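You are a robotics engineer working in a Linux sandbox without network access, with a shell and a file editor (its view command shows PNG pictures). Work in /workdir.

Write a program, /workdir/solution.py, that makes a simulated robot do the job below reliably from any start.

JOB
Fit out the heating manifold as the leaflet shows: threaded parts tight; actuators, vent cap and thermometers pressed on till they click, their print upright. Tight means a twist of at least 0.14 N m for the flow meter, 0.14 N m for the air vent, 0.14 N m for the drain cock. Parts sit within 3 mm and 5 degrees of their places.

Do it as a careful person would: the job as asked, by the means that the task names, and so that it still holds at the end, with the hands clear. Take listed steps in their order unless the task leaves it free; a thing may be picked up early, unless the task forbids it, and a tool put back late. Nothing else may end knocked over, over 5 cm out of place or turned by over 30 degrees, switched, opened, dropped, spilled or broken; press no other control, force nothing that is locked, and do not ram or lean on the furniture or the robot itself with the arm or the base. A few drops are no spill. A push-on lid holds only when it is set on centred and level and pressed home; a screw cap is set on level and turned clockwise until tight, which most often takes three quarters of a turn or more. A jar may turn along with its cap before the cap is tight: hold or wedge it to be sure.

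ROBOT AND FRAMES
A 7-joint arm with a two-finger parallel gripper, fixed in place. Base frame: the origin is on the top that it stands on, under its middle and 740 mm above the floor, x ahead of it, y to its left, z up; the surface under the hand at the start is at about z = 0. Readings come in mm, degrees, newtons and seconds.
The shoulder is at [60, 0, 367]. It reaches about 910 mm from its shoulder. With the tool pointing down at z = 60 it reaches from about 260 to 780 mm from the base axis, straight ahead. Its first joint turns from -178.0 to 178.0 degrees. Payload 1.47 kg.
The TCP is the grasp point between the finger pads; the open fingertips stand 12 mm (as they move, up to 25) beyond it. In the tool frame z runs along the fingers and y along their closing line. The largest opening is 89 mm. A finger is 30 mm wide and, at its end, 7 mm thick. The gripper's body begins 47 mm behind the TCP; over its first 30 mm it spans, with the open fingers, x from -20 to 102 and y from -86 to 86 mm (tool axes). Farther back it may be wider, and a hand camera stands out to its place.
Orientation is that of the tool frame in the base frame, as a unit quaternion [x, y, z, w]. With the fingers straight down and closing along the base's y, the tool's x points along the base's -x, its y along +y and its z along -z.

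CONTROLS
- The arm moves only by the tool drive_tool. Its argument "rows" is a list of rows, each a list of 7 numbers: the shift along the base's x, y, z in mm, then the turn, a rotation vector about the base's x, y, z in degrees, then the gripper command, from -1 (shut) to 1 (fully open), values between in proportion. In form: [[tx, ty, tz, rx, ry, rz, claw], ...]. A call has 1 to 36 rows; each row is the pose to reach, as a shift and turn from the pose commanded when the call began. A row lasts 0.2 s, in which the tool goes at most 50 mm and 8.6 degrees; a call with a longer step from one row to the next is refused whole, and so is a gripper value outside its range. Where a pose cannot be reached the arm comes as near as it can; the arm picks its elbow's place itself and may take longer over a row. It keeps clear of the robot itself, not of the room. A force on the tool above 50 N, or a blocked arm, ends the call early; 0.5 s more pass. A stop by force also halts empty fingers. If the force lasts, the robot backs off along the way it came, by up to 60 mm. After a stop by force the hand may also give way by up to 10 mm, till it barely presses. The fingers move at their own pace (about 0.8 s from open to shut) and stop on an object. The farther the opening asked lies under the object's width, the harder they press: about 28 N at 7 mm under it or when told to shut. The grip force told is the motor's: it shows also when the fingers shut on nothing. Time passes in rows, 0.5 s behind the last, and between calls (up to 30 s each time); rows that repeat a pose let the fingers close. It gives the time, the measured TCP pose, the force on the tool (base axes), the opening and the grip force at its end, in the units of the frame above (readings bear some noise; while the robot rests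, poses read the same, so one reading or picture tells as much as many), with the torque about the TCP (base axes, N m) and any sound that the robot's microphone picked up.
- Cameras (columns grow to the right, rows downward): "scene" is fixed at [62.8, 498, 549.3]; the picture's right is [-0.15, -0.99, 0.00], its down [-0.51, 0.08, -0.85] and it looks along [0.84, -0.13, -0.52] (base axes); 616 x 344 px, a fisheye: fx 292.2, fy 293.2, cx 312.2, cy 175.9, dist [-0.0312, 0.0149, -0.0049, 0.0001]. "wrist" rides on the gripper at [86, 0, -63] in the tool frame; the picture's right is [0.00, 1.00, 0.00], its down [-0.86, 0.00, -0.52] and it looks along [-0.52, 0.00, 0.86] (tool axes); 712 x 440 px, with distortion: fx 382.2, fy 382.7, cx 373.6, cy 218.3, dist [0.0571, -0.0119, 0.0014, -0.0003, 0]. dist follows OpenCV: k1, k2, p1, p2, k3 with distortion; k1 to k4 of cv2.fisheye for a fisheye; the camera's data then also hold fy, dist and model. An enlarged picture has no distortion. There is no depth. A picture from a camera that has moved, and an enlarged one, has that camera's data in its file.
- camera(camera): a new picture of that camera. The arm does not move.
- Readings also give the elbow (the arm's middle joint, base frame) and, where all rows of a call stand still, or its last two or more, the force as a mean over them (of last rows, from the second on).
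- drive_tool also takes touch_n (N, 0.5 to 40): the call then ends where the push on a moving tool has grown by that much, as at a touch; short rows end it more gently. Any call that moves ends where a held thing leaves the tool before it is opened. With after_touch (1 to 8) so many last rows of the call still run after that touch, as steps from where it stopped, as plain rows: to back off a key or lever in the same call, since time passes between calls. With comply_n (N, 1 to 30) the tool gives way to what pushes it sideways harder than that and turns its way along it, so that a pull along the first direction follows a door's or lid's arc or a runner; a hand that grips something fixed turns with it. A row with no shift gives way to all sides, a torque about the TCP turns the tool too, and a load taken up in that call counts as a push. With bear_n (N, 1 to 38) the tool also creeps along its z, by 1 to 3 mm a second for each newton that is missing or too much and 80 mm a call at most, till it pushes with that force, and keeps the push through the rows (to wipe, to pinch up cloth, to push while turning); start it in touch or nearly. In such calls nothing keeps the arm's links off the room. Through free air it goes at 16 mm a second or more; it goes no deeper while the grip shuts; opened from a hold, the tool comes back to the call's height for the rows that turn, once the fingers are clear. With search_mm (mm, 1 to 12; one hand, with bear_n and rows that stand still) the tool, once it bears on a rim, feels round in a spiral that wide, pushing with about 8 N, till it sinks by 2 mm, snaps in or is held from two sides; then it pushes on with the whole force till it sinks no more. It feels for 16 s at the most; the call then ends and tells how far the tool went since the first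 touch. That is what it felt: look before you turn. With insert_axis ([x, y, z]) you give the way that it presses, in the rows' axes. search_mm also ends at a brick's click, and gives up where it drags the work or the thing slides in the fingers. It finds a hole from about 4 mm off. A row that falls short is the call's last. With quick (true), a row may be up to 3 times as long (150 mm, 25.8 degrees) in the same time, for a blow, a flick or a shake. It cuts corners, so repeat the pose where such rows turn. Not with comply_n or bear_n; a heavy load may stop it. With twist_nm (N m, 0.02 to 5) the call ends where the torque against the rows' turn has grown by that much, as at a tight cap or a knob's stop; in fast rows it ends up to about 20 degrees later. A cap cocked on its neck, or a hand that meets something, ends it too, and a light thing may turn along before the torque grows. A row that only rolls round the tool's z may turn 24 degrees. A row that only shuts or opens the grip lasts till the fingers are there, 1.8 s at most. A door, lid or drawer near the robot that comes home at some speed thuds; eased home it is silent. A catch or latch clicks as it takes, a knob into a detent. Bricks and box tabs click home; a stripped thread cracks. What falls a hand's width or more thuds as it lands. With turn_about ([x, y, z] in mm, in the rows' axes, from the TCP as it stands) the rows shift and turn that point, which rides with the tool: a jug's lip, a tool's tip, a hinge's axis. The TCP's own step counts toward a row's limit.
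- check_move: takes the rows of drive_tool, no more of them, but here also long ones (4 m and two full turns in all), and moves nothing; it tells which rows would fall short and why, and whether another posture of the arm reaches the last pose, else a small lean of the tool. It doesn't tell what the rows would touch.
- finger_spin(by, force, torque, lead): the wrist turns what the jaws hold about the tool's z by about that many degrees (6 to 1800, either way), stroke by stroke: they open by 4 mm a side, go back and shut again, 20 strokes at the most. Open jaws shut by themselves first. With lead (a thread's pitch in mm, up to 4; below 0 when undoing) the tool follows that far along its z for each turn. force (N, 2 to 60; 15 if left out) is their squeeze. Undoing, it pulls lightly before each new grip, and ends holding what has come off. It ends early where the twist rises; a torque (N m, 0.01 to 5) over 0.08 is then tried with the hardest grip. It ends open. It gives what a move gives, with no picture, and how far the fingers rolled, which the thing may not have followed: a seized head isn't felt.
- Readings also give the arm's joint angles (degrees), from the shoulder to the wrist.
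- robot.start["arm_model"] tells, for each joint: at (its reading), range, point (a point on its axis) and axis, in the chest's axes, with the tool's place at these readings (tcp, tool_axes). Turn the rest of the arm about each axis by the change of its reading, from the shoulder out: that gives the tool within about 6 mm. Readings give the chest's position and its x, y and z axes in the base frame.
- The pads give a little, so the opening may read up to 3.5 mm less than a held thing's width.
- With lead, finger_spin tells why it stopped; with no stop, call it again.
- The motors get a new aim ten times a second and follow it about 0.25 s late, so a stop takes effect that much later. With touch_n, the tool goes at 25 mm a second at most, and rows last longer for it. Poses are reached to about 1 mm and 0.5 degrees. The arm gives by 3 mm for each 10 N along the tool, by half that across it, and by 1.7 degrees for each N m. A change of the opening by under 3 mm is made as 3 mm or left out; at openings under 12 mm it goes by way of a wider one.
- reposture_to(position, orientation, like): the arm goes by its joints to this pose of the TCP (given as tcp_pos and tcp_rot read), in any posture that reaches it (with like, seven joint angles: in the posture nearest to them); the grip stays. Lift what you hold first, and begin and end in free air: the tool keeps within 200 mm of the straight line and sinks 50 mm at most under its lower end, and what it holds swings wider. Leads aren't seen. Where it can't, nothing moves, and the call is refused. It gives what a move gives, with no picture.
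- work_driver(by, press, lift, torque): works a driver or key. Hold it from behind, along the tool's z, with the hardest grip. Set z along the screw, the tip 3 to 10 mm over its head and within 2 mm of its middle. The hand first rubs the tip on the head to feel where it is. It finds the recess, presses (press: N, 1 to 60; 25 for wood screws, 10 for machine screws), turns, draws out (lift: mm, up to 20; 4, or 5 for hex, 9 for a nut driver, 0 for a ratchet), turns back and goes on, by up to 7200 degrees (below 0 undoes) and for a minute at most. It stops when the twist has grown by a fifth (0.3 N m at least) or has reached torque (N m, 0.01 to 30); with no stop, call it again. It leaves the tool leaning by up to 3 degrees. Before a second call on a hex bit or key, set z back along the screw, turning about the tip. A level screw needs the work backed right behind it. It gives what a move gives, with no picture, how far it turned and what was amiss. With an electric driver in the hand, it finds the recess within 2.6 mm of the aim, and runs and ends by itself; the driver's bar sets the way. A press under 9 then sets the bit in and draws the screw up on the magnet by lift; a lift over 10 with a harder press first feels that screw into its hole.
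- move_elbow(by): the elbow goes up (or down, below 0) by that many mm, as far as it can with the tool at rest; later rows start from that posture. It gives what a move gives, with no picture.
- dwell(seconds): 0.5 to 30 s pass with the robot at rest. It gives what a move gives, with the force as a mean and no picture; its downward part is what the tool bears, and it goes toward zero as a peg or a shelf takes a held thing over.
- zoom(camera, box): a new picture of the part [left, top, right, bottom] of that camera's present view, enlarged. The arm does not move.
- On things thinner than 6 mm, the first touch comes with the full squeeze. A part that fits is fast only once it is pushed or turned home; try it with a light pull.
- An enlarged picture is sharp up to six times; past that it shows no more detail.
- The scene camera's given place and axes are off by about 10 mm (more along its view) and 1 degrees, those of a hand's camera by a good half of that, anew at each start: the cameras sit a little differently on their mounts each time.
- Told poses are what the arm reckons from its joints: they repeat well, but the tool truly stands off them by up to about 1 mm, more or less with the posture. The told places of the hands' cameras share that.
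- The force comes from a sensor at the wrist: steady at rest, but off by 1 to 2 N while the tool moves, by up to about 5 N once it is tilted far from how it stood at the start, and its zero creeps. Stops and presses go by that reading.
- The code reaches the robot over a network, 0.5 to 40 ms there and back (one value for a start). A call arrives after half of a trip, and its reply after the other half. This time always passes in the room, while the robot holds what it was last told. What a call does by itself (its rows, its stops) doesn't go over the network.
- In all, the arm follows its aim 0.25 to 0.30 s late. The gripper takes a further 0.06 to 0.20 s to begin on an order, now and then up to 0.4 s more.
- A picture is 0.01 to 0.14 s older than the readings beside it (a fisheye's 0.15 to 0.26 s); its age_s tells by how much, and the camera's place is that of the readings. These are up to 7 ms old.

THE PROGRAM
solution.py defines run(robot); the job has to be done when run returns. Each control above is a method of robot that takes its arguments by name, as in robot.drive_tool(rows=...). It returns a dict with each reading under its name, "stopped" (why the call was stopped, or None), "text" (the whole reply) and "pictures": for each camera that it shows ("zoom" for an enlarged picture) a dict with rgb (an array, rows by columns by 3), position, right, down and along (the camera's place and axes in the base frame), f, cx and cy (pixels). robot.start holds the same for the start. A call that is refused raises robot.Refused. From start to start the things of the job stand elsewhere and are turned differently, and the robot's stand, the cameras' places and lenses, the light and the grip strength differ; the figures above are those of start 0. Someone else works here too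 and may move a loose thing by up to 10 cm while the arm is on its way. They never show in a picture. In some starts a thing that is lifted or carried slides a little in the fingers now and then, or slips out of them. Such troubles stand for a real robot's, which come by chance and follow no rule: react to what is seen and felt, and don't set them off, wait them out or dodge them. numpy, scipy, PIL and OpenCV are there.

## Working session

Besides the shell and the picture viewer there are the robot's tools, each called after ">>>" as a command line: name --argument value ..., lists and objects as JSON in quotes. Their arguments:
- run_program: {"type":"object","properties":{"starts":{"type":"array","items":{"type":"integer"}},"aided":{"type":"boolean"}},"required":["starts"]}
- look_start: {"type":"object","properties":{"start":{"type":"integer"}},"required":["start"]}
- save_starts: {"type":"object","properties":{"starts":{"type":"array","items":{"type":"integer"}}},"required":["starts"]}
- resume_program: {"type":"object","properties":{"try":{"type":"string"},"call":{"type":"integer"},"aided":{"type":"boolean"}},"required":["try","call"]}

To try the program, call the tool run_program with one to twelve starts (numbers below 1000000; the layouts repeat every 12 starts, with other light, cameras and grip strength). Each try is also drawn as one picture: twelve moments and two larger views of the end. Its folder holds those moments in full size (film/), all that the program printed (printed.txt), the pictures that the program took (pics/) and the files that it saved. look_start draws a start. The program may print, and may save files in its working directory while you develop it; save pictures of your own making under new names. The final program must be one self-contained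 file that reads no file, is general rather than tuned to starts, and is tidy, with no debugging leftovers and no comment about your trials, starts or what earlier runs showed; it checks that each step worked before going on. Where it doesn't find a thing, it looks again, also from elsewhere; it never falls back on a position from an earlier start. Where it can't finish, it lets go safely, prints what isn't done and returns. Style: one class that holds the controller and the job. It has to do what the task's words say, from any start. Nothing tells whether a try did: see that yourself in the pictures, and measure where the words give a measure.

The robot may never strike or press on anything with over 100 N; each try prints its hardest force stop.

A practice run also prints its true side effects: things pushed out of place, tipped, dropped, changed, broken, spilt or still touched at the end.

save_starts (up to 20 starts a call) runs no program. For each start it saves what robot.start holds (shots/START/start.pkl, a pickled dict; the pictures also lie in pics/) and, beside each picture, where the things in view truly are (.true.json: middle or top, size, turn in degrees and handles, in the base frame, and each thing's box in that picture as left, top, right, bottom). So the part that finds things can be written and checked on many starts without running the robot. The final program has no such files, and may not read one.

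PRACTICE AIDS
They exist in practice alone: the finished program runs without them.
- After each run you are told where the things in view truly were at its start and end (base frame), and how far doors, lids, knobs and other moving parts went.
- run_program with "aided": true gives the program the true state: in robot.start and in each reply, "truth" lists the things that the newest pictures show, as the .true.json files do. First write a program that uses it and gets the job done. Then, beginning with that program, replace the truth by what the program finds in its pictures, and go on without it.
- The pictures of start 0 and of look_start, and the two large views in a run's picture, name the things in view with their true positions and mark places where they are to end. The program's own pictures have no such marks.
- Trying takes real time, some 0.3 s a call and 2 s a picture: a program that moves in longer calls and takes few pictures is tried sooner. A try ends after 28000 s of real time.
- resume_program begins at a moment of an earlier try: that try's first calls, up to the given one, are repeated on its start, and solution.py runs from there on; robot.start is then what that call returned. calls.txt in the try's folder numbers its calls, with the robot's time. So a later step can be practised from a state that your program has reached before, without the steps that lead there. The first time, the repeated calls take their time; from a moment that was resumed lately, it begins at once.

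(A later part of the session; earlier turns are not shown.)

```bash
cd /workdir && cat dev/c_job.py
```

```text
# ---------------------------------------------------------------- the job

# The leaflet's order: each part with its port.
STEPS = ([('flow meter', port) for port in (1, 2, 3)] + [('lock ring', port) for port in (1, 2, 3)]
         + [('drain cock', 5), ('air vent', 0), ('vent cap', 0)]
         + [('valve insert', port) for port in (6, 7, 8)] + [('actuator', port) for port in (6, 7, 8)]
         + [('blue thermometer', 9), ('red thermometer', 4)])

# Heights of the part's foot above its port: where it is clear of what stands there, where it begins to go in
# (under a light push it sinks at least that far below this rim) and where it is home.  The fingertips, opened
# by straddle, press on the part at the height top.
FITS = {
    'flow meter': Record(clear=0, rim=0, sinks=0, home=-9, top=61, straddle=0, finish='screw'),
    'drain cock': Record(clear=0, rim=0, sinks=0, home=-9, top=55, straddle=0, finish='screw'),
    'air vent': Record(clear=0, rim=0, sinks=0, home=-9, top=63, straddle=0, finish='screw'),
    'lock ring': Record(clear=52, rim=20, sinks=-8, home=8, top=14, straddle=19, finish='press'),
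    'valve insert': Record(clear=0, rim=0, sinks=0, home=-15, top=25, straddle=8, finish='press'),
    'vent cap': Record(clear=54, rim=54, sinks=3, home=46, top=14, straddle=0, finish='click'),
    'actuator': Record(clear=14, rim=0, sinks=4, home=-10, top=53, straddle=0, finish='click'),
    'blue thermometer': Record(clear=0, rim=0, sinks=4, home=-16, top=29, straddle=0, finish='dial'),
    'red thermometer': Record(clear=0, rim=0, sinks=4, home=-16, top=29, straddle=0, finish='dial'),
}
THREAD_LEAD = 1.5
TIGHT = 0.14


class Trouble(Exception):
    """A step did not work out."""


class Hopeless(Trouble):
    """Trying a step again would not help."""


class ManifoldFitter:
    """The arm's controller and the job."""

    def __init__(self, robot):
        self.robot = robot
        self.state = robot.start
        self.opening = FULL_OPENING
        self.held = None
        self.random = np.random.default_rng(0)
        self.room = ROBOT_STAND
        self.keep_out = [box([0, 0, 140], [2000, 2000, 150])]
        self.holders, self.loose, self.fitted = [], [], []
        self.misses, self.blanks, self.barred = [], [], []
        self.steps = [Record(kind=kind, port=port, part=None, sure=False, problem='not begun') for kind, port in STEPS]
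        self.clicks, self.lost = 0, dict.fromkeys(KINDS, 0)
        self.manifold = self.table_colour = None
        picture = self.lens = robot.start['pictures']['wrist']
        self.camera_rot = self.rot.T @ camera_axes(picture)
        self.mount = np.r_[(picture['position'] - self.pos) @ self.rot, turn_between(np.eye(3), self.camera_rot), 0]

    # ------------------------------------------------------------ readings

    def call(self, control, **arguments):
        reply = getattr(self.robot, control)(**arguments)
        if 'tcp_pos' in reply:
            self.state = reply
        self.clicks += any(word in str(reply.get('heard')) for word in ('snap', 'click'))
        return reply

    @property
    def pos(self):
        return np.array(self.state['tcp_pos'], float)

    @property
    def rot(self):
        return Rotation.from_quat(self.state['tcp_rot']).as_matrix()

    @property
    def joints(self):
        return np.array(self.state['joint angles'], float)

    @property
    def force(self):
        return np.array(self.state['wrist_force'], float)

    @property
    def claw(self):
        return float(np.clip(2 * self.opening / FULL_OPENING - 1, -1, 1))

    # ------------------------------------------------------------ moving

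    def obstacles(self, but=None):
        parts = [part for part in self.loose + self.fitted if part is not but]
        return np.array(self.room + self.keep_out + [solid for part in parts for solid in part_solids(part)])

    def surroundings(self, but=None):
        return np.vstack([self.obstacles(but), TABLE_TOP])

    def hand(self):
        spheres = hand_spheres(round(self.state['opening']))
        return spheres if self.held is None else np.vstack([spheres, held_spheres(self.held)])

    def set_fingers(self, opening):
        self.opening = opening
        return self.nudge()

    def nudge(self, shift=0 * Z, swing=0 * Z, step=40, arc=8, settle=0, **options):
        """Shifts and turns the tool evenly, then stands still for settle rows."""
        count = int(np.clip(np.ceil(max(np.linalg.norm(shift) / step, np.linalg.norm(swing) / arc)), 1, 36 - settle))
        rows = [[*(np.r_[shift, swing] * min(k / count, 1)).tolist(), self.claw] for k in range(1, count + settle + 1)]
        return self.call('drive_tool', rows=rows, **options)

    def drive(self, pos, rot=None, pivot=None, **options):
        """Moves the tool so that it, or a pivot that rides with it, goes in a straight line."""
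        rot = self.rot if rot is None else rot
        if pivot is not None:
            options['turn_about'] = (pivot - self.pos).tolist()
            pos = pos + (rot @ self.rot.T - np.eye(3)) @ (pivot - self.pos)
        return self.nudge(pos - self.pos, turn_between(self.rot, rot), **options)

    def orbit(self, pivot, degrees, sink=0, **options):
        """Turns the tool anticlockwise about an upright axis."""
        return self.nudge(-Z * sink, Z * degrees, turn_about=(pivot - self.pos).tolist(), **options)

    def push(self, force, floor):
        """Presses down in small steps, yielding sideways, up to a force, a height or a click; gives the height."""
        rest, given, clicks = self.force, np.zeros(3), self.clicks
        for _ in range(60):
            load = self.force - rest
            if load[2] > force - 1.5 or self.pos[2] < floor or self.clicks > clicks:
                break
            shift = np.r_[0.1 * load[:2], -np.clip(0.3 * (min(force, 24) - load[2]), 0.7, 2)]
            given += shift
            if self.nudge(shift)['stopped']:
                return self.pos[2]
        height = self.pos[2]
        self.nudge(-given * [1, 1, 0] + 0.36 * Z * (self.force - rest)[2])
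        return height

    def can_drive(self, poses):
        """Whether the arm would follow tool poses from where it stands; if not, its posture is avoided from now on."""
        rows = [[*(pos - self.pos).tolist(), *turn_between(self.rot, rot).tolist(), self.claw] for pos, rot in poses]
        short = 'would fall short' in self.call('check_move', rows=rows)
        self.barred += [self.joints] * short
        return not short

    def arm_gaps(self, q, solids, hand):
        """How much room the arm has in each posture; next to one that has failed, it has none."""
        return np.min([arm_clearance(solids, q, hand)] + [3 * np.abs(q - barred).max(1) - 20 for barred in self.barred], 0)

    def gaps(self, q, solids, hand):
        tool = carry_spheres(hand, *link_frames(q)[3])
        return np.minimum(clearance(solids, tool, hand[:, 3]), self.arm_gaps(q, solids, hand))

    def leg_test(self, goal, margin):
        """A test for straight joint moves on the way to goal; the margin shrinks next to a start or a goal with less room."""
        start, solids, hand = self.joints, self.surroundings(), self.hand()
        ends = np.maximum(self.gaps(np.array([start, goal]), solids, hand) - 2, 4)

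        def free_at(q):
            eased = [gap + 0.6 * np.abs(q - end).max(1) for gap, end in zip(ends, (start, goal))]
            return (self.gaps(q, solids, hand) > np.minimum(margin, np.minimum(*eased))).all()

        return lambda a, b: all(free_at(np.linspace(a, b, 2 + int(np.abs(b - a).max() / step))) for step in (7, 1))

    def safest_track(self, start, end, depth):
        """Points of a way across the bench that keeps off its edges and off all that a falling part could get into.

        It stays within depth behind the manifold's middle, if it can.
        """
        grid = np.mgrid[-375:401:25, -600:601:25, 0:1].reshape(3, -1).T
        cells = np.vstack([start, end, carried(self.manifold, grid)[0]]) * [1, 1, 0]
        x, y, _ = np.vstack([np.zeros((2, 3)), grid]).T
        room = np.minimum(clearance(self.obstacles(), cells[:, None] + 70 * Z, np.zeros(1), 150), np.minimum(x + 340, 570 - np.abs(y)))
        beyond_reach = np.maximum(0, np.abs(np.linalg.norm(cells - SHOULDER * [1, 1, 0], axis=1) - 490) - 220)
        hazard = 1 + 12 * np.exp(-(room.clip(0) / 45) ** 2) + 0.1 * beyond_reach + 30 * (x > depth) * (np.abs(y) < 260)
        apart = cdist(cells, cells) + 0.01
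        before = dijkstra(np.where(apart < 57, apart * (hazard + hazard[:, None]), 0), indices=1, return_predecessors=True)[1]
        track = [0]
        while before[track[-1]] >= 0:
            track.append(before[track[-1]])
        return cells[track + [1]]

    def low_route(self, goal, margin, depth):
        """Postures that carry the held part to goal close above open table, where a slip does least harm, or None.

        It takes the safest track within depth or, with no depth, the straight one.
        """
        start, hand, free = self.joints, self.hand(), self.leg_test(goal, margin)
        load = held_spheres(self.held)[:, :3].mean(0)
        track = np.array([pos + rot @ load for rot, pos in zip(*link_frames(np.array([start, goal]))[3])])
        track = self.safest_track(*track, depth) if depth else track
        gone = np.r_[0, np.linalg.norm(np.diff(track, axis=0), axis=1).cumsum()]
        stations = []
        for share in np.linspace(0, 1, 2 + int(max(gone[-1] / 75, np.abs(goal - start).max() / 35)))[1:-1]:
            q = start + (goal - start) * share
            rot = link_frames(q)[3][0]
            pos = [np.interp(share * gone[-1], gone, values) for values in track.T] - rot @ load
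            choices = [follow(q, pos + Z * (height - lowest(hand, rot, pos)), rot) for height in (22, 36, 54, 80, 115, 155)]
            stations.append([q for q in choices if q is not None and min(abs(q[1]), abs(q[5])) > 4 and free(q, q)])
        stations.append([goal])

        def onward(q, ahead):
            for skipped, choices in enumerate(ahead[:3]):
                for k, choice in enumerate(choices):
                    if choice is not None and np.abs(choice - q).max() < 75 and free(q, choice):
                        rest = onward(choice, ahead[skipped + 1:])
                        if rest or choice is goal:
                            return [choice] + (rest or [])
                        choices[k] = None
            return None

        return onward(start, stations)

    def route(self, goal, margin):
        """Postures to pass on the way to goal, with straight joint moves between them, or None."""
        start, free = self.joints, self.leg_test(goal, margin)

        def lifted(q, by, back=0):
            rot, pos = link_frames(q)[3]
            higher = follow(q, pos + Z * by - rot[:, 2] * back, rot)
            return q if higher is None else higher

        ways = [[]]
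        for by in (60, 130, 220):
            a, b = lifted(start, by), lifted(goal, by)
            ways += [[lifted((start + goal) / 2, by)], [a], [b], [a, b]]
        for way in ways:
            if all(free(a, b) for a, b in zip([start] + way, way + [goal])):
                return way + [goal]
        trees = [[[end]] + [[end, q] for q in (lifted(end, 60), lifted(end, 0, 50), lifted(end, 40, 90)) if free(end, q)]
                 for end in (start, goal)]
        for attempt in range(500):
            near, far = trees[attempt % 2], trees[1 - attempt % 2]
            aim = start + (goal - start) * self.random.random() + self.random.normal(0, 12 + attempt / 12, 7)
            branch = min(near, key=lambda way: np.linalg.norm(way[-1] - aim))
            aim = np.clip(aim, JOINT_LOW, JOINT_HIGH)
            aim = branch[-1] + (aim - branch[-1]) * min(1, 45 / np.abs(aim - branch[-1]).max())
            if not free(branch[-1], aim):
                continue
            near.append(branch + [aim])
            other = min(far, key=lambda way: np.linalg.norm(way[-1] - aim))
            if free(aim, other[-1]):
                way = near[-1] + other[::-1]
                way = way[::-1] if attempt % 2 else way
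                short, at = [], 0
                while at < len(way) - 1:
                    at = next(k for k in range(len(way) - 1, at, -1) if k == at + 1 or free(way[at], way[k]))
                    short.append(way[at])
                return short
        return None

    def swing_to(self, goal, halvings=5):
        """Moves by the joints in legs so short that the arm takes the straight way; tells whether it got there."""
        start = self.joints
        path = link_frames(np.linspace(start, goal, 9))[3][1]
        if (np.linalg.norm(path - np.linspace(path[0], path[-1], 9), axis=1).max() < 90
                and path[:, 2].min() > path[[0, -1], 2].min() - 25):
            rot, pos = link_frames(goal)[3]
            try:
                reply = self.call('reposture_to', position=pos.tolist(), like=goal.tolist(),
                                  orientation=Rotation.from_matrix(rot).as_quat().tolist())
                if reply['stopped']:
                    raise Trouble('a move was stopped: ' + reply['stopped'])
                self.expect_hold()
                return True
            except self.robot.Refused:
                if np.abs(goal - start).max() < 15 or not halvings:
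                    self.barred.append(goal)
                    return False
        return bool(halvings) and self.swing_to((start + goal) / 2, halvings - 1) and self.swing_to(goal, halvings - 1)

    def stand_clear(self, opening=None):
        """Backs off gently if the hand has too little room for a swift move, or for going to another opening."""
        solids, hand, pos, rot = self.surroundings(), self.hand(), self.pos, self.rot
        wanted = hand if opening is None else np.vstack([hand_spheres(round(width)) for width in np.linspace(self.state['opening'], opening, 4)])

        def merit(way):
            return (sweep_gap(solids, wanted, rot, pos + way, 0 * Z) - 0.02 * np.linalg.norm(way)
                    + 4 * sweep_gap(solids, hand, rot, pos + 0.15 * way, 0.85 * way, 6))

        if sweep_gap(solids, wanted, rot, pos, 0 * Z) < 7:
            asides = [0 * Z] + [20 * heading(way) for way in range(0, 360, 45)]
            ways = [Z * up - rot[:, 2] * back + aside for up, back in product((0, 25, 55), repeat=2) for aside in asides]
            self.nudge(max(ways, key=merit), step=5, touch_n=8)

    def ready_fingers(self, opening):
        self.stand_clear(opening)
        self.set_fingers(opening)

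    def travel(self, goal):
        """Goes to a posture without touching anything; tells whether it got there."""
        planners = [(self.low_route, margin, depth) for depth in (400, 110, None) for margin in (15, 11) if self.held]
        planners += [(self.route, margin) for margin in (22, 18, 14, 9, 9, 9)]
        for _ in range(3):
            self.stand_clear()
            way = next(filter(None, (planner(goal, *terms) for planner, *terms in planners)), None)
            if way is None:
                break
            if all(self.swing_to(q) for q in way):
                return True
        self.barred.append(goal)
        return False

    def best_postures(self, pos, rot, solids, hand, margin=10, loaded_at=None):
        """Clear postures for a tool pose with their costs, the handiest first; a load should not have far to go."""
        q = postures(pos, rot)
        if not len(q):
            return []
        cost = awkwardness(q) + np.abs(0.12 * (q - self.joints) if loaded_at is None else 0.3 * (q - loaded_at)).sum(1)
        order = np.argsort(cost)[:60:2]
        gap = self.arm_gaps(q[order], solids, hand)
        cost = cost[order] + 1.5 * np.maximum(0, 30 - gap)
        return [(cost[k], q[order[k]]) for k in np.argsort(cost) if gap[k] > margin]

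    def reach(self, pos, rot, ways, solids, hand, loaded_at):
        """Cost and postures for a tool pose and its shifts by each of ways, or None."""
        solids = np.vstack([solids, TABLE_TOP])
        ranked = self.best_postures(pos, rot, solids, hand, 6, loaded_at)
        for cost, q in ranked[:3] + ranked[3::4]:
            others = [follow(q, pos + way, rot) for way in ways]
            if all(other is not None for other in others):
                if self.arm_gaps(np.array([q] + others), solids, hand).min() > 6:
                    return cost, [q] + others
        return None

    # ------------------------------------------------------------ looking

    def snap(self, zoom_on=None, span=0):
        """A view from the wrist camera; with zoom_on, an enlarged one of span mm round that point."""
        if zoom_on is None:
            picture = self.call('camera', camera='wrist')['pictures']['wrist']
        else:
            plain = self.lens
            local = (zoom_on - self.pos - self.rot @ self.mount[:3]) @ self.rot @ turn(self.mount[3:6])
            size = np.array(plain['rgb'].shape[1::-1])
            half = np.minimum(size / size[1] * max(plain['f'] * span / 2 / local[2], 38), size / 2 - 1)
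            centre = np.clip(local[:2] / local[2] * plain['f'] + (plain['cx'], plain['cy']), half, size - half - 1)
            picture = self.call('zoom', camera='wrist', box=np.r_[centre - half, centre + half].astype(int).tolist())['pictures']['zoom']
        view = aim(make_view(picture, self.pos, camera_axes(picture) @ self.camera_rot.T, self.state['opening']), self.mount)
        return view if self.table_colour is None else develop(view, self.table_colour, self.holders)

    def in_sight(self, target, eye):
        ray = target + unit(eye - target) * np.arange(24, np.linalg.norm(eye - target), 8)[:, None]
        return clearance(self.obstacles_fixed(), ray[None], np.array([7.0]))[0] > 0

    def look_at(self, target, distance, slants=(0, 18, 35), bearings=range(0, 360, 30)):
        """Takes the camera to where it sees a point, from that far and that much off the vertical."""
        solids, hand = self.obstacles(), self.hand()
        sight = turn(self.mount[3:6]) @ unit([0, -0.12, 1])
        upright = np.degrees(np.arctan2(-sight[0], sight[2]))
        options = []
        for rank, slant in enumerate(slants):
            for yaw in bearings:
                rot = tool_down(yaw, upright - slant)
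                pos = target - rot @ (self.mount[:3] + sight * distance)
                if (self.in_sight(target, pos + rot @ self.mount[:3])
                        and sweep_gap(np.vstack([solids, TABLE_TOP]), hand, rot, pos, 0 * Z, 25) > 18):
                    options += [(cost + 25 * rank, q) for cost, q in self.best_postures(pos, rot, solids, hand, 15)[:1]]
        for _, q in sorted(options, key=lambda option: option[0])[:4]:
            if self.travel(q):
                return self.snap()
        return None

    def open_ground(self, view, level=0):
        """Mask of the pixels in which a view shows the bench's top with nothing fixed above a level before it."""
        top = carried(self.manifold, np.array([[x, y, 0] for x in (-375, 410) for y in (-600, 600)]))[0]
        hulls = [hull for hull in map(corners, self.obstacles_fixed()) if hull[:, 2].max() > level]
        return view.clear & cover(view, [top]) & ~cover(view, hulls)

    def obstacles_fixed(self):
        return self.room + [solid for part in self.fitted for solid in part_solids(part)]

    def note_parts(self, view):
        """Brings the list of loose parts up to date with a view; gives the mask of the ground that it shows."""
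        ground = self.open_ground(view)
        fits = view.fits * ground
        for part in list(self.loose):
            now = sighting(view, fits, part.kind, part.foot, part.axis)
            if now.shown > 0.6 and now.match < -0.2:
                self.loose = [other for other in self.loose if other is not part]
        for part in find_parts(view, fits, [kind for kind in KINDS if self.to_fit(kind)]):
            part.trust = part.shown ** 2 * (part.outline + part.match) / np.linalg.norm(view.place - part.foot) ** 0.5
            same = [other for other in self.loose if overlap(part, other)]
            if all(part.trust > 0.8 * other.trust for other in same):
                self.loose = [other for other in self.loose if not overlap(part, other)] + [part]
        return ground

    def to_fit(self, kind):
        """How many parts of a kind are still to be fitted."""
        return sum(step[0] == kind for step in STEPS) - sum(part.kind == kind for part in self.fitted)

    def misses_at(self, part):
        """How often a grasp has failed where a part seems to be."""
        return sum(kind == part.kind and np.linalg.norm(place - middle(part)) < 12 for kind, place in self.misses)

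    def known(self, kind):
        return [part for part in self.loose if part.kind == kind and self.misses_at(part) < 3]

    def missing(self):
        return [kind for kind in KINDS if len(self.known(kind)) + self.lost[kind] < self.to_fit(kind)]

    def unexplained(self, view):
        """What a view shows on the table and on the low things on it, but for the loose parts that are known."""
        parts = [corners(solid) for part in self.loose for solid in part_solids(part)]
        brackets = cover(view, map(corners, bracket_solids(self.manifold))) & (view.fits[STEEL] > 0)
        return masked(view, self.open_ground(view, 17) & ~cover(view, parts) & ~brackets)

    def examine(self, kind, point):
        """Looks at a spot from three sides and notes the part that lies there in whatever way; tells whether there is one."""
        views = [self.look_at(point, 190, (25, 15, 35, 5), side + np.array([0, 30, -30]))
                 or self.look_at(point, 290, (25, 40, 10, 55), side + np.array([0, 25, -25, 50, -50])) for side in (0, 120, 240)]
        views = [self.unexplained(view) for view in views if view is not None]
        part = find_stray(views, kind, point) if views else None
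        if part is None or part.worth < 0.42:
            self.blanks.append(point)
            return False
        rest = min(KINDS[kind].rests, key=lambda tilt: abs(tilt - part.tilt))
        part.examined, part.trust = True, 1
        part.stray = abs(rest - part.tilt) > 6 or underside(kind, part.foot, part.axis) > 2.5
        if not part.stray:
            (part.foot,), (part.axis,) = resting(kind, rest, np.array([[*middle(part)[:2], bearing(part.axis)]]))
            part.tilt, part.trust = rest, 0.1
        self.loose.append(part)
        return True

    def look_for_strays(self, kind, views):
        """Examines the spots at which the views show something most like a missing part."""
        leads, tried = [], []
        for view in map(self.unexplained, views):
            for point in unproject(view, marks(view, view.fits, kind)[:6], 20):
                part = find_stray([view], kind, point)
                before = sum(np.linalg.norm(point - blank) < 15 for blank in self.blanks)
                leads += [(part.worth - before, point)] * int(part.worth > 0.2 and before < 2)
        for _, point in sorted(leads, key=lambda lead: -lead[0]):
            if kind in self.missing() and len(tried) < 5 and all(np.linalg.norm(point - other) > 30 for other in tried):
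                tried.append(point)
                self.examine(kind, point)

    def search(self, kinds, near=None, views=()):
        """Looks over the bench, then again from closer and other sides, until no part of these kinds is missing."""
        def lacking():
            return [kind for kind in self.missing() if kind in kinds]

        def left_out_by(view):
            shown = cv2.erode(self.note_parts(view).astype(np.float32), np.ones((5, 5)))
            shown[:25] = shown[-25:] = shown[:, :25] = shown[:, -25:] = 0
            return unseen[(sample(shown, project(view, unseen)[None])[0] < 0.5)
                          | (np.linalg.norm(unseen - view.place, axis=1) > 1.4 * distance)] if len(unseen) else unseen

        cells = carried(self.manifold, np.mgrid[-350:390:20, -580:581:20, 12:13].reshape(3, -1).T)[0]
        cells = cells[clearance(self.room, cells[:, None], np.array([6.0])) > 0]
        centre = self.manifold * [1, 1, 0] if near is None else near
        for distance, slants in ((440, (0, 18, 35, -18)), (300, (22, -15, 40, 0))):
            unseen, views = cells, list(views)
            for view in views:
                unseen = left_out_by(view)
            for _ in range(16):
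                if not lacking() or len(unseen) < 3:
                    break
                crowd = np.exp(-(np.linalg.norm(unseen[:, None] - unseen, axis=2) / (0.3 * distance)) ** 2).sum(1)
                target = unseen[(crowd * np.exp(-np.linalg.norm(unseen - centre, axis=1) / 250)).argmax()]
                view = self.look_at(target, distance, slants)
                unseen = unseen[np.linalg.norm(unseen - target, axis=1) > 50]
                if view is not None:
                    unseen = left_out_by(view)
                    views.append(view)
            if lacking():
                views += filter(None, [self.look_at(place, 250, (0, 10)) for place in self.hiding_places()])
            for kind in lacking():
                self.look_for_strays(kind, views)
            views = ()
        for kind in lacking():
            self.lost[kind] = self.to_fit(kind) - len(self.known(kind))

    def hiding_places(self):
        """The holders, and the two halves of the channel between the bars."""
        return [holder[:3] for holder in self.holders] + list(carried(self.manifold, np.array([[0, 85, 15], [0, -85, 15]]))[0])

    def survey(self):
        """Finds the manifold, calibrates the camera on its ports, and finds what else is on the bench."""
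        self.drive(self.pos * [1, 1, 0] + Z * 400)
        views, place = [], None
        for radius, pitch in ((370, 28), (430, 10)):
            for direction in (45, 15, -15, -45, -75, 75, -110, -140):
                pos, rot = SHOULDER * [1, 1, 0] + heading(direction) * radius + Z * 400, tool_down(direction - 90, pitch)
                if place is None and any(self.travel(q) for _, q in self.best_postures(pos, rot, self.obstacles(), self.hand())[:3]):
                    views.append(self.snap())
                    self.table_colour = np.median(np.vstack([brownish(view.rgb) for view in views]), 0)
                    place = find_manifold(develop(views[-1], self.table_colour))
        if place is None:
            raise Trouble('the manifold was not found')
        self.room = self.room + bench_solids(place)
        centre = place * [1, 1, 0] + Z * 70
        for side in (90, -90, 0, 180):
            views.append(self.look_at(centre, 400, (25, 15, 35), place[2] + side + np.array([0, 25, -25])))
        views = [view for view in views if view is not None]
        self.table_colour = np.median(np.vstack([brownish(view.rgb) for view in views]), 0)
        views = [develop(view, self.table_colour) for view in views]
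        self.mount, self.manifold, _ = calibrate(views, self.mount, place)
        leaflet = find_leaflet(views, self.manifold)
        if leaflet is None:
            raise Trouble('the leaflet was not found')
        self.room = ROBOT_STAND + bench_solids(self.manifold) + manifold_solids(self.manifold) + leaflet_solids(leaflet)
        self.keep_out = [box([0, 0, 30], [2000, 2000, 35])]
        for side in range(0, 360, 60):
            views.append(self.look_at(self.port(2) if side % 120 else self.port(1), 220, (24, 12), place[2] + side + np.array([0, 20, -20])))
        views = [view for view in views if view is not None]
        self.mount, self.manifold, agreeing = calibrate(views, self.mount, self.manifold)
        if agreeing < 20:
            raise Trouble('the camera could not be calibrated on the manifold')
        self.room = ROBOT_STAND + bench_solids(self.manifold) + manifold_solids(self.manifold) + leaflet_solids(leaflet)
        bare = [masked(view, self.open_ground(view)) for view in views]
        self.holders = [holder_solid(holder, self.manifold) for holder in find_holders(bare, self.manifold)]
        self.room += self.holders
        self.search(KINDS, views=views)
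        self.keep_out = []

    def port(self, number):
        return carried(self.manifold, PORTS[number][0][None])[0, 0]
```

```bash
cd /workdir && sed -n 1,330p dev/d_job.py
```

```text
    def locate(self, part, view):
        """The present sighting of a loose part in a close view, or None."""
        if part.stray:
            now = sighting(view, view.fits * self.open_ground(view, 17), part.kind, part.foot, part.axis)
            if now.shown < 0.4 or now.match > -0.2:
                return part
        self.forget(part)
        fits = view.fits * self.note_parts(view)
        again = settle(view, fits, part.kind, part.tilt, np.r_[middle(part)[:2], bearing(part.axis)], 3)
        again.trust, again.examined = part.trust, part.examined
        rivals = [other for other in self.loose if overlap(other, again)]
        if again.outline + 0.25 * np.clip(again.match, 0, 0.6) > 0.42 and all(other.outline < again.outline - 0.08 for other in rivals):
            self.loose = [other for other in self.loose if not overlap(other, again)] + [again]
        return next((other for other in self.loose if other.kind == part.kind and overlap(other, part)), None)

    def forget(self, part):
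        self.loose = [other for other in self.loose if other is not part]
        self.fitted = [other for other in self.fitted if other is not part]

    # ------------------------------------------------------------ planning

    def pick_options(self, part, candidates):
        """The grasps with room for the hand on its way in and for the part on its way out, the best first.

        As a last resort a pinched part may snag on its way out and swivel free between the fingers.
        """
        solids, options = self.obstacles(but=part), []
        for grasp in candidates:
            width = grasp.hold.width
            gaps = {extra: sweep_gap(solids, hand_spheres(width + extra), grasp.rot, grasp.pos, grasp.back) for extra in (12, 6)}
            extra = 12 if gaps[12] > 3 else 6
            if gaps[extra] < 0.8:
                continue
            closed, ways_out = hand_spheres(width), []
            loaded = np.vstack([closed, held_spheres(grasp.hold)])
            for aside in [0 * Z] + [heading(way) * far for far in (8, 16) for way in range(0, 360, 45)]:
                start = grasp.pos + aside + 2 * Z
                gap, up = max(((sweep_gap(solids, loaded, grasp.rot, start, way, 6), way) for way in (Z * HOVER, grasp.back)),
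                              key=lambda item: item[0])
                if gap > (2 if aside.any() else -1.5 * part.stray):
                    ways_out = [(0, gap, aside, up)]
                    break
                if grasp.hold.lean is None and sweep_gap(solids, closed, grasp.rot, start, up) > 1:
                    ways_out.append((100, gap, aside, up))
            if ways_out:
                grasp.snag, gap, aside, up = max(ways_out, key=lambda way_out: way_out[1])
                up = up * next((share for share in (0.35, 0.6) if not grasp.snag and not part.stray
                                and sweep_gap(solids, loaded, grasp.rot, grasp.pos + aside + share * up, 0 * Z, 20) > 16), 1)
                grasp.opening, grasp.out, grasp.ways = width + extra, [aside + 2 * Z, up], [grasp.back, aside + up]
                grasp.cost += 5 * max(0, 8 - gaps[12]) + 3 * (6 - gap) + np.linalg.norm(aside) + grasp.snag
                options.append(grasp)
        return sorted(options, key=lambda grasp: grasp.cost)

    def place_options(self, hold, target, but):
        """Ways to bring a held part down to one of a target's poses and let go of it, the best first."""
        solids, closed, opened = self.obstacles(but), hand_spheres(hold.width), hand_spheres(hold.width + 10)
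        options = []
        for frame, foot in target.poses:
            rot = frame @ hold.rot
            drop = max(0, 1 - lowest(closed, rot, foot + frame @ hold.pos))
            pos = foot + frame @ hold.pos + Z * drop
            if rot[2, 2] < -0.1 and drop < (0.5 if hold.lean is not None else 12) and off_table(hold.width + 10, rot, pos):
                ways, others = [Z * target.rise, -rot[:, 2] * 50], beside(solids, foot)
                gap = min(sweep_gap(others, closed, rot, pos, ways[0]), sweep_gap(others, opened, rot, pos, ways[1]))
                if gap > 2.5:
                    options.append(Record(frame=frame, foot=foot, rot=rot, pos=pos, ways=ways, cost=5 * (max(0, 10 - gap) + drop)))
        return sorted(options, key=lambda option: option.cost)

    def best_reachable(self, options, opening, but=None, most=10, loaded_at=None):
        """The option that is cheapest with the arm's posture counted in, or None."""
        solids, found = self.obstacles(but), []
        for option in options:
            reached = len(found) < most and self.reach(option.pos, option.rot, option.ways, solids, hand_spheres(opening), loaded_at)
            if reached:
                option.total, option.postures = option.cost + reached[0], reached[1]
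                found.append(option)
        return min(found, key=lambda option: option.total, default=None)

    def plan_place(self, hold, target, loaded_at, but=None):
        return self.best_reachable(self.place_options(hold, target, but), hold.width + 10, but, 24, loaded_at)

    def plan_pick(self, part, options, target=None):
        """The best of a part's grasps, or None; with a target, the best one that also lets it be put there."""
        families, plans = {}, []
        for grasp in options:
            families.setdefault(id(grasp) if grasp.hold.lean is None else (grasp.hold.lean, grasp.hold.flip), []).append(grasp)
        for key, alike in families.items():
            grasp = self.best_reachable(alike, alike[0].opening, part)
            place = grasp and (self.plan_place(grasp.hold, target, grasp.postures[2], part) if target else Record(total=0))
            if place:
                grasp.total += place.total + 60 * self.misses_at(part)
                plans.append(grasp)
                if key == (0, 0) and grasp.cost < 15:
                    break
        return min(plans, key=lambda grasp: grasp.total, default=None)

    def port_target(self, step):
        fit = FITS[step.kind]
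        foot = self.port(step.port) + Z * fit.home
        return Record(poses=[(frame, foot) for frame, _ in part_frames(Z)], rise=fit.clear + 14 - fit.home)

    def table_targets(self, kind, near, but=None, tilts=None):
        """Ways to rest a part on free spots of the table from which it is easy to take, the most useful first."""
        cells = carried(self.manifold, np.mgrid[-280:300:30, -500:501:30, 25:26].reshape(3, -1).T)[0]
        room = clearance(self.obstacles(but), cells[:, None], np.zeros(1), 130)
        reach = np.linalg.norm((cells - SHOULDER)[:, :2], axis=1)
        cost = 0.15 * np.linalg.norm(cells - near, axis=1) + 0.5 * np.abs(reach - 450) - 2 * room
        spots = []
        for cell in cells[np.argsort(cost)][room[np.argsort(cost)] > 50]:
            if len(spots) < 3 and all(np.linalg.norm(cell - spot) > 100 for spot in spots):
                spots.append(cell)
        for tilt in tilts or (KINDS[kind].rests[:1] if FITS[kind].finish == 'screw' else (0, 90)):
            for spot in spots:
                ways = bearing(SHOULDER - spot) + np.array([0, 40, -40, 80, -80] if tilt else [0])
                rests = zip(*resting(kind, tilt, np.array([[*spot[:2], way] for way in ways])))
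                yield Record(poses=[(frame, foot) for foot, axis in rests for frame, _ in part_frames(axis)], rise=45, tilt=tilt)

    # ------------------------------------------------------------ taking and placing

    def holding(self):
        return self.held is not None and abs(self.state['opening'] - self.held.width) < min(4, 0.6 * self.held.width)

    def within_drive(self, grasp, part):
        """Whether the arm can drive into a grasp and out of it from its present posture."""
        way, poses = [self.joints], [(grasp.pos + shift, grasp.rot) for shift in (0.8 * grasp.back, 0 * Z, grasp.ways[1])]
        for pose in poses:
            way.append(follow(way[-1], *pose))
            if way[-1] is None:
                return False
        return arm_clearance(self.surroundings(part), np.array(way[1:]), hand_spheres(grasp.opening)).min() > 3 and self.can_drive(poses)

    def take(self, part, plan):
        """Picks up a loose part, after a last look at it from just before the grasp."""
        self.ready_fingers(plan.opening)
        eye = plan.pos + plan.back + plan.rot @ self.mount[:3]
        view = None if self.in_sight(middle(part), eye) else self.look_at(middle(part), 190, (0, 12, 25))
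        if not self.travel(plan.postures[1]):
            raise Trouble(f'there is no free way to the {part.kind}')
        seen = self.locate(part, view or self.snap())
        self.misses.append((part.kind, middle(part)))
        if seen is None:
            raise Trouble(f'the {part.kind} is not where it was')
        seen.examined = False
        if plan.hold.lean is None:
            candidates = pinches(seen, self.obstacles(but=seen), plan.setting)
        else:
            candidates = (grasp for grasp in grasps(seen, [plan.hold.lean]) if grasp.hold.flip == plan.hold.flip)
        options = self.pick_options(seen, (grasp for grasp in candidates if np.linalg.norm(grasp.pos - plan.pos) < 18
                                           and np.linalg.norm(turn_between(grasp.rot, plan.rot)) < 25))
        options.sort(key=lambda grasp: grasp.cost + np.linalg.norm(turn_between(grasp.rot, plan.rot)))
        grasp = next((grasp for grasp in options if self.within_drive(grasp, seen)), None)
        if grasp is None:
            raise Trouble(f'the {part.kind} needs another grasp')
        self.opening = grasp.opening
        self.drive(grasp.pos + 0.8 * grasp.back, grasp.rot)
        self.drive(grasp.pos, grasp.rot, step=5, touch_n=5)
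        short = (self.pos - grasp.pos) @ grasp.rot * [1, 0, 1]
        if np.linalg.norm(short) < 4:
            self.set_fingers(0)
            self.held = grasp.hold
            self.held.pos, self.held.tilt = self.held.pos + self.held.rot @ short, seen.tilt
            if plan.hold.lean is None and self.state['opening'] > 2:
                self.held.width = round(self.state['opening'])
        if not self.holding():
            self.let_go(grasp.opening, grasp.back)
            raise Trouble(f'the fingers did not get round the {part.kind}')
        self.misses.pop()
        self.forget(seen)
        for leg in grasp.out:
            if self.nudge(leg, step=15, **({'touch_n': 18} if grasp.hold.lean is None else {}))['stopped']:
                self.let_go(grasp.opening, grasp.back)
                raise Trouble(f'the {part.kind} is caught on something')
        self.expect_hold()

    def expect_hold(self):
        if self.held is not None and not self.holding():
            raise Trouble(f'the {self.held.kind} slipped out of the fingers')

    def let_go(self, opening, way):
        self.held = None
        self.set_fingers(opening)
        self.nudge(way, step=15)

    def bring_over(self, target):
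        """Carries the held part to above a target; gives the way of placing it, or None."""
        for _ in range(5):
            place = self.plan_place(self.held, target, self.joints)
            if place is None:
                break
            if self.travel(place.postures[1]) and self.can_drive([(place.pos + shift, place.rot) for shift in (-4 * Z, place.ways[1])]):
                self.drive(place.pos + place.ways[0], place.rot)
                return place
        return None

    def put_down(self, targets):
        """Sets the held part down on the table: at one of the targets, or else tilted as it was found."""
        for target in chain(targets, self.table_targets(self.held.kind, self.pos * [1, 1, 0], tilts=[self.held.tilt])):
            place = self.bring_over(target)
            if place is not None:
                self.drive(place.pos - 6 * Z, place.rot, step=3, touch_n=2.5)
                self.loose.append(loose_part(self.held.kind, place.foot, place.frame[:, 2], target.tilt))
                return self.let_go(self.held.width + 10, place.ways[1])
        raise Trouble(f'there is no room to put the {self.held.kind} down')

    def move_aside(self, part):
        """Moves a loose part to where it is easier to take; tells whether there was a way."""
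        for tilts in (None, [part.tilt]):
            options = self.pick_options(part, pinches(part, self.obstacles(but=part)) if tilts else grasps(part, ALL_LEANS))
            for target in self.table_targets(part.kind, part.foot, part, tilts) if options else ():
                plan = self.plan_pick(part, options, target)
                if plan is not None:
                    self.take(part, plan)
                    self.put_down([] if tilts else [target, *self.table_targets(part.kind, part.foot)])
                    return True
        return False

    def drag(self, part):
        """Sets the fingertips on a part that cannot be gripped and draws it into the open; tells whether there was a way."""
        part = self.locate(part, self.look_at(middle(part), 190, (0, 12, 25)) or self.snap())
        if part is None:
            return True
        solids, hand, points, options = self.obstacles(but=part), hand_spheres(0), surface(part), []
        ways = [heading(way) * far for far in (16, 32, 60, 90) for way in self.manifold[2] + np.arange(0, 360, 30)]
        ways = [(way, clearance(solids, (middle(part) * [1, 1, 0] + way + 38 * Z)[None, None], np.zeros(1), 45)[0])
                for way in ways if sweep_gap(solids, np.c_[points[::9], 0 * points[::9, 0]], np.eye(3), 0.1 * way + Z, 0.9 * way) > 0]
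        for yaw in self.manifold[2] + np.arange(0, 360, 30):
            rot = tool_down(yaw)
            for shift in np.mgrid[-24:25:6, -12:13:3, 0:1].reshape(3, -1).T:
                under = points[(np.abs((points - middle(part)) @ rot - shift)[:, :2] < (13, 6)).all(1)]
                if len(under) < 20 or under[:, 2].max() < points[:, 2].max() - 8:
                    continue
                pos = (middle(part) + rot @ shift) * [1, 1, 0] + Z * (under[:, 2].max() + fingertip(0))
                gap = sweep_gap(solids, hand, rot, pos - 2 * Z, Z * HOVER, 4)
                for way, room in ways if gap > 1 else ():
                    cost = 0.05 * np.linalg.norm(way) + 0.3 * np.linalg.norm(shift) - room - 3 * gap
                    cost += points[:, 2].max() - under[:, 2].max() + 3 * self.misses_at(part) * self.random.random()
                    options.append(Record(pos=pos, rot=rot, ways=[Z * HOVER, way], cost=4 * cost))
        options = [option for option in sorted(options, key=lambda option: option.cost)[:300]
                   if sweep_gap(solids, hand, option.rot, option.pos, option.ways[1]) > 1]
        plan = self.best_reachable(options[:60], 0, part)
        if plan is not None:
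            self.ready_fingers(0)
            if not self.travel(plan.postures[1]):
                raise Trouble(f'there is no free way to the {part.kind}')
            self.drive(plan.pos + Z * 40, plan.rot)
            self.drive(plan.pos - Z * 10, plan.rot, step=3, touch_n=3)
            self.nudge(-1.2 * Z)
            self.nudge(plan.ways[1], step=2, touch_n=10)
            self.nudge(Z * HOVER, step=15, touch_n=15)
            self.forget(part)
            self.search([part.kind], middle(part) * [1, 1, 0])
        return plan is not None

    def check_doubtful(self, kind):
        """Examines the parts of a kind that may be propped up on something, or that the fingers have missed twice."""
        for part in self.known(kind):
            touches = gap_to(self.obstacles(but=part), part) < 3
            if not part.examined and (touches or part.stray or self.misses_at(part) > 1):
                self.forget(part)
                if not self.examine(kind, part.foot + part.axis * KINDS[kind].mark[1]) and not part.stray:
                    part.examined = True
                    self.loose.append(part)

    def fetch(self, step):
        """Picks up a part for a step in a grasp that it can be fitted with."""
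        for _ in range(6):
            self.check_doubtful(step.kind)
            if not self.known(step.kind):
                self.lost[step.kind] = 0
                self.search([step.kind], self.pos * [1, 1, 0])
                self.check_doubtful(step.kind)
            if not self.known(step.kind):
                self.misses = []
            if not self.known(step.kind):
                raise Hopeless(f'no {step.kind} was found')
            parts, target = self.known(step.kind), self.port_target(step)
            plans = [(part, self.plan_pick(part, self.pick_options(part, grasps(part, LEANS)), target)) for part in parts]
            plans = [(part, plan) for part, plan in plans if plan is not None]
            if plans:
                return self.take(*min(plans, key=lambda item: item[1].total))
            near = [other for other in self.loose if 0 < min(np.linalg.norm(other.foot - part.foot) for part in parts) < 110]
            if not any(self.move_aside(part) for part in parts + near) and not any(self.drag(part) for part in parts):
                break
        raise Hopeless(f'the hand cannot get at the {step.kind}')

    def ease(self, part):
        """The cost of the best grasp of a loose part."""
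        plan = self.plan_pick(part, self.pick_options(part, grasps(part, ALL_LEANS)))
        return np.inf if plan is None else plan.cost

    def boxed_in(self, part):
        """Whether the hand could hardly get at a loose part any more once those before it are fitted."""
        last = max((k for k, step in enumerate(self.steps) if step.kind == part.kind), default=0)
        if np.linalg.norm(part.foot[:2] - self.manifold[:2]) > 300:
            return False
        now = self.ease(part)
        self.keep_out = [solid for step in self.steps[:last] for solid in part_solids(
            Record(kind=step.kind, foot=self.port(step.port) + Z * FITS[step.kind].home, axis=Z))]
        later = self.ease(part)
        self.keep_out = []
        return later >= max(45, now + 15)

    def make_room(self):
        """Moves aside the parts that the work would box in."""
        tried = []
        for _ in STEPS:
            part = next((part for part in self.loose if all(np.linalg.norm(part.foot - foot) > 10 for foot in tried)
                         and self.boxed_in(part)), None)
            if part is None:
                break
            if not self.move_aside(part) and not self.drag(part):
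                tried.append(part.foot)

    # ------------------------------------------------------------ fitting

    def captive(self):
        """Whether the held part is stopped on both sides when it is moved along the fingers' closing line."""
        start, side, stops = self.pos, unit(self.rot[:, 1] * [1, 1, 0]), []
        for way in (side, -side):
            if self.drive(start + 4.5 * way, step=1, touch_n=4)['stopped']:
                stops.append(self.pos)
        self.drive(np.mean(stops, 0) if len(stops) == 2 else start)
        return len(stops) == 2 and self.holding()

    def set_in(self, step):
        """Starts the held part in its port and lets go of it; as it may have slid, the port is felt for to either side."""
        fit = FITS[step.kind]
        place = self.bring_over(self.port_target(step))
        if place is None:
            raise Trouble(f'the {step.kind} cannot be fitted in this grasp')
```

```bash
cd /workdir && sed -n 331,600p dev/d_job.py
```

```text
        rim, across = place.pos[2] + fit.rim - fit.home, unit(np.cross(place.rot[:, 1], Z))
        offsets, depths = [0, 2.5, -2.5, 5, -5, 7.5, -7.5], {}
        for offset in offsets:
            pos = place.pos + offset * across
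            if offset or depths:
                self.drive(pos + place.ways[0], place.rot, step=3, touch_n=8)
            self.drive(pos - 6 * Z, place.rot, step=3, touch_n=3)
            if self.holding():
                self.push(7 if fit.finish == 'screw' else 14, rim - 6)
            depth, step.sure = rim - self.pos[2], self.holding() and self.captive()
            if not self.holding() or step.sure and (depth > fit.sinks or offset in depths):
                break
            if self.drive(pos + place.ways[0], place.rot, step=3, touch_n=5)['stopped']:
                break
            if step.sure:
                depths[offset] = depth
            if depths and offset == offsets[-1]:
                offsets.append(max(depths, key=depths.get))
        else:
            raise Trouble(f'the {step.kind} did not go in')
        depth = 3.5 if fit.finish == 'screw' else np.clip(depth, 0, fit.rim - fit.home)
        self.stands_in(step, self.port(step.port) + Z * (fit.rim - depth))
        self.let_go(self.held.width + 10, place.ways[1])

    def stands_in(self, step, foot):
        step.part = Record(kind=step.kind, foot=foot, axis=Z)
        self.fitted.append(step.part)

    def stances(self, foot, holds, opening, sweeps):
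        """Poses of the hand at a fitted part, each with the clockwise turn that it has room for, the best first."""
        solids, hand = beside(self.obstacles(), foot), hand_spheres(opening)

        @lru_cache(maxsize=None)
        def stop(rank, yaw):
            pos, rot = foot + turn(Z * yaw) @ holds[rank].pos, turn(Z * yaw) @ holds[rank].rot
            return pos, rot, sweep_gap(solids, hand, rot, pos, Z * 45)

        for rank, sweep in sorted(product(range(len(holds)), sweeps), key=lambda pair: pair[0] + 240 / (pair[1] or 1)):
            hold, found = holds[rank], []
            for yaw in range(0, 360, 15):
                stops = [stop(rank, (yaw - by) % 360) for by in range(0, sweep + 1, 15)]
                poses, gap = [(pos, rot) for pos, rot, _ in stops], min(gap for _, _, gap in stops)
                pos, rot = poses[0]
                for cost, q in self.best_postures(pos, rot, solids, hand)[:3] if gap > 2 else ():
                    way = [follow(q, *pose) if hold.lean else q + 15 * k * np.eye(7)[6] for k, pose in enumerate(poses)]
                    way.append(follow(q, pos + Z * 45, rot))
                    if (all(posture is not None for posture in way) and (hold.lean or not sweep or way[-2][6] < 145)
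                            and self.arm_gaps(np.array(way), solids, hand).min() > 8):
                        found.append(Record(cost=cost + 5 * max(0, 10 - gap), above=way[-1], pos=pos, rot=rot, sweep=sweep,
                                            hold=hold, poses=poses))
            yield from sorted(found, key=lambda stance: stance.cost)[:3]

    def stand_over(self, foot, holds, opening, sweeps=(0,), sink=0):
        """Takes the hand to above a fitted part and gives the stance that it can take there."""
        self.ready_fingers(opening)
        for stance in self.stances(foot, holds, opening, sweeps):
            if (self.arm_gaps(stance.above[None], self.obstacles(), self.hand())[0] > 0 and self.travel(stance.above)
                    and self.can_drive([(pos - Z * sink, rot) for pos, rot in stance.poses])):
                return stance
        raise Trouble('there is no room for the hand')

    def grip_fitted(self, step, pos, rot):
        """Closes the fingers from above round the part that stands in a port."""
        self.drive(pos, rot, step=5, touch_n=5)
        if abs(self.pos[2] - pos[2]) > 4:
            raise Trouble(f'the {step.kind} does not stand straight')
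        self.set_fingers(0)
        if abs(self.state['opening'] - GRIPS[step.kind].width) > 4:
            raise Trouble(f'the fingers did not get round the {step.kind} in its port')

    def touch_top(self, step, leans=UPRIGHT_FIRST):
        """Sets the fingertips on a fitted part; gives the height that the tool has when the part is home."""
        fit, foot = FITS[step.kind], step.part.foot
        sink = foot[2] - self.port(step.port)[2] - fit.home + 8
        stance = self.stand_over(foot, [touch_of(fit.top, fit.straddle, *lean) for lean in leans], fit.straddle, sink=sink)
        home = stance.pos[2] - foot[2] + self.port(step.port)[2] + fit.home
        self.drive(stance.pos * [1, 1, 0] + Z * (home - 6), stance.rot, step=4, touch_n=3)
        short = self.pos[2] - home
        if short < -4:
            self.forget(step.part)
            step.part = None
            raise Trouble(f'the {step.kind} is not in its port')
        foot[2] = self.port(step.port)[2] + fit.home + max(short, 0)
        if short > fit.rim - fit.home + 2:
            raise Trouble(f'the {step.kind} stands too high')
        return home

    def shortfall(self, step):
        """By how much a fitted part stands above its place, as the fingertips feel it."""
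        short = -self.touch_top(step) + self.pos[2]
        self.nudge(Z * 40)
        return short

    def press_home(self, step):
        """Presses a part down with the fingertips until it clicks or, where it has no click, sits."""
        finish = FITS[step.kind].finish
        home = self.touch_top(step, SLANTED_FIRST if finish == 'dial' else UPRIGHT_FIRST)
        short = self.push(15 if step.kind == 'lock ring' and self.pos[2] < home + 1.2 else 45, home - 4) - home
        seated = short < 1.5 and (self.clicks > step.clicks or finish == 'press')
        self.nudge(Z * 50)
        step.part.foot[2] = self.port(step.port)[2] + FITS[step.kind].home + max(short, 0)
        if not seated:
            raise Trouble(f'the {step.kind} did not go home')

    def twist_felt(self, pivot):
        """The twist that the part between the fingers bears when it is turned on gently, up to a little more than tight."""
        def twist():
            return self.state['torque'][2] + np.cross(self.pos - pivot, self.force)[2] / 1000

        rest = twist()
        self.set_fingers(0)
        for _ in range(14):
            self.orbit(pivot, -1)
            felt = twist() - rest
            if felt > 1.4 * TIGHT:
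                break
        self.orbit(pivot, 0.5)
        return felt

    def stroke(self, foot, degrees, opening, sink=0, **options):
        """Grips a fitted part, turns it and lets go of it with no side load left; tells whether the turn was stopped."""
        rest = self.force
        self.set_fingers(0)
        stopped = self.orbit(foot, degrees, sink, **options)['stopped']
        load = (self.force - rest) * [1, 1, 0]
        if np.linalg.norm(load) > 4:
            self.nudge(0.15 * load)
        self.set_fingers(opening)
        return stopped

    def screw_home(self, step):
        """Turns a threaded part until it is tight, and checks its twist and its height."""
        foot, home = step.part.foot, self.port(step.port)[2] + FITS[step.kind].home
        opening, tight = GRIPS[step.kind].width + 12, False
        stance = self.stand_over(foot, [hold_of(step.kind, *lean) for lean in UPRIGHT_FIRST], opening + 3, SWEEPS, 4)
        self.grip_fitted(step, stance.pos, stance.rot)
        for _ in range(1620 // stance.sweep):
            sink = min(THREAD_LEAD * stance.sweep / 360, foot[2] - home)
            stopped = self.stroke(foot, -stance.sweep, opening, sink, arc=4, twist_nm=1.2 * TIGHT)
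            foot[2] -= sink
            stance.pos[2] -= sink
            self.drive(stance.pos, stance.rot, foot)
            if stopped:
                tight = self.twist_felt(foot) > 1.15 * TIGHT
                self.set_fingers(opening)
                if tight:
                    break
                self.drive(stance.pos, stance.rot, foot)
        self.nudge(Z * 50, step=15)
        if not tight:
            raise Trouble(f'the {step.kind} is not tight')
        if self.shortfall(step) > 2:
            raise Trouble(f'the {step.kind} is jammed in its thread')

    def print_error(self, step):
        """By how much a fitted dial has to be turned anticlockwise for its print to stand upright."""
        centre = step.part.foot + Z * length(step.kind)
        for slant in (None, 45, 25, 55):
            if slant is None or self.look_at(centre, 160, (slant,)) is not None:
                up, clarity = read_dial(self.snap(centre, 55), centre)
                if clarity > 0.35:
                    return (self.manifold[2] - up + 180) % 360 - 180
        raise Trouble(f'the print of the {step.kind} cannot be read')

    def set_print(self, step):
        """Turns a fitted dial, stroke by stroke, until its print stands upright."""
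        foot, opening = step.part.foot, GRIPS[step.kind].width + 10
        for _ in range(4):
            error = self.print_error(step)
            if abs(error) < 2:
                return
            stance = self.stand_over(foot, [hold_of(step.kind, *lean) for lean in UPRIGHT_FIRST], opening,
                                     [by for by in SWEEPS if by < abs(error) + 30])
            strokes = int(np.ceil(abs(error) / stance.sweep))
            start = turn(-Z * max(error, 0) / strokes)
            pos, rot = foot + start @ (stance.pos - foot), start @ stance.rot
            for _ in range(strokes):
                self.drive(pos * [1, 1, 0] + Z * self.pos[2], rot, foot)
                self.grip_fitted(step, pos, rot)
                self.stroke(foot, error / strokes, opening)
            self.nudge(Z * 45, step=15)
        raise Trouble(f'the print of the {step.kind} does not stand upright')

    def fit(self, step):
        """Does what is left to do of a step."""
        if self.held is not None:
            raise Trouble(f'the hand is not rid of the {self.held.kind}')
        if step.part is None:
            self.fetch(step)
            step.clicks = self.clicks
            self.set_in(step)
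        if not step.sure:
            self.shortfall(step)
        step.sure = False
        finish = FITS[step.kind].finish
        if finish == 'screw':
            return self.screw_home(step)
        if finish == 'dial':
            self.set_print(step)
        self.press_home(step)
        if finish == 'dial':
            self.set_print(step)

    # ------------------------------------------------------------ the whole job

    def recover(self):
        """Gets the hand free and empty after something went wrong, and looks for what has gone astray."""
        self.call('dwell', seconds=1)
        near = self.pos * [1, 1, 0]
        if not self.holding():
            self.held = None
            if self.opening == 0 and self.state['opening'] > 4:
                self.set_fingers(self.state['opening'] + 10)
        if self.gaps(self.joints[None], self.surroundings(), self.hand())[0] < 15:
            self.nudge(45 * (Z if self.held else -self.rot[:, 2]), step=5, touch_n=20)
        if self.held is not None:
            self.put_down([] if self.held.lean is None else self.table_targets(self.held.kind, near))
        self.search(KINDS, near)

    def persist(self, action, attempts):
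        """Tries an action, recovering after each failure; gives what went wrong last, or None."""
        problem = None
        for _ in range(attempts):
            try:
                if problem is not None:
                    self.recover()
                action()
                return None
            except (Trouble, self.robot.Refused) as trouble:
                problem = str(trouble)
                print('trouble:', trouble)
                if isinstance(trouble, Hopeless):
                    break
        try:
            self.recover()
        except (Trouble, self.robot.Refused) as trouble:
            print('trouble:', trouble)
        return problem

    def withdraw(self):
        """Takes the empty hand up, clear of the work."""
        if self.held is not None:
            self.nudge(-Z * min(self.pos[2], 170), step=5, touch_n=3)
            self.let_go(self.state['opening'] + 12, -self.rot[:, 2] * 50)
        self.nudge(Z * 80, touch_n=10)

    def assemble(self):
        for k, step in enumerate(self.steps):
            if any(other.problem and other.port == step.port for other in self.steps[:k]):
                step.problem = 'the part under it is not fitted'
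            elif step.problem:
                step.problem = self.persist(lambda: self.fit(step), 8)
        self.withdraw()

    def report(self):
        for step in self.steps:
            if step.problem:
                print(f'not done: {step.kind} at port {step.port}: {step.problem}')
        print(f'{sum(not step.problem for step in self.steps)} of {len(self.steps)} parts fitted and checked')

    def work(self):
        try:
            self.survey()
            self.persist(self.make_room, 5)
            self.assemble()
        except (Trouble, self.robot.Refused) as trouble:
            print('giving up, since', trouble)
        self.report()
```

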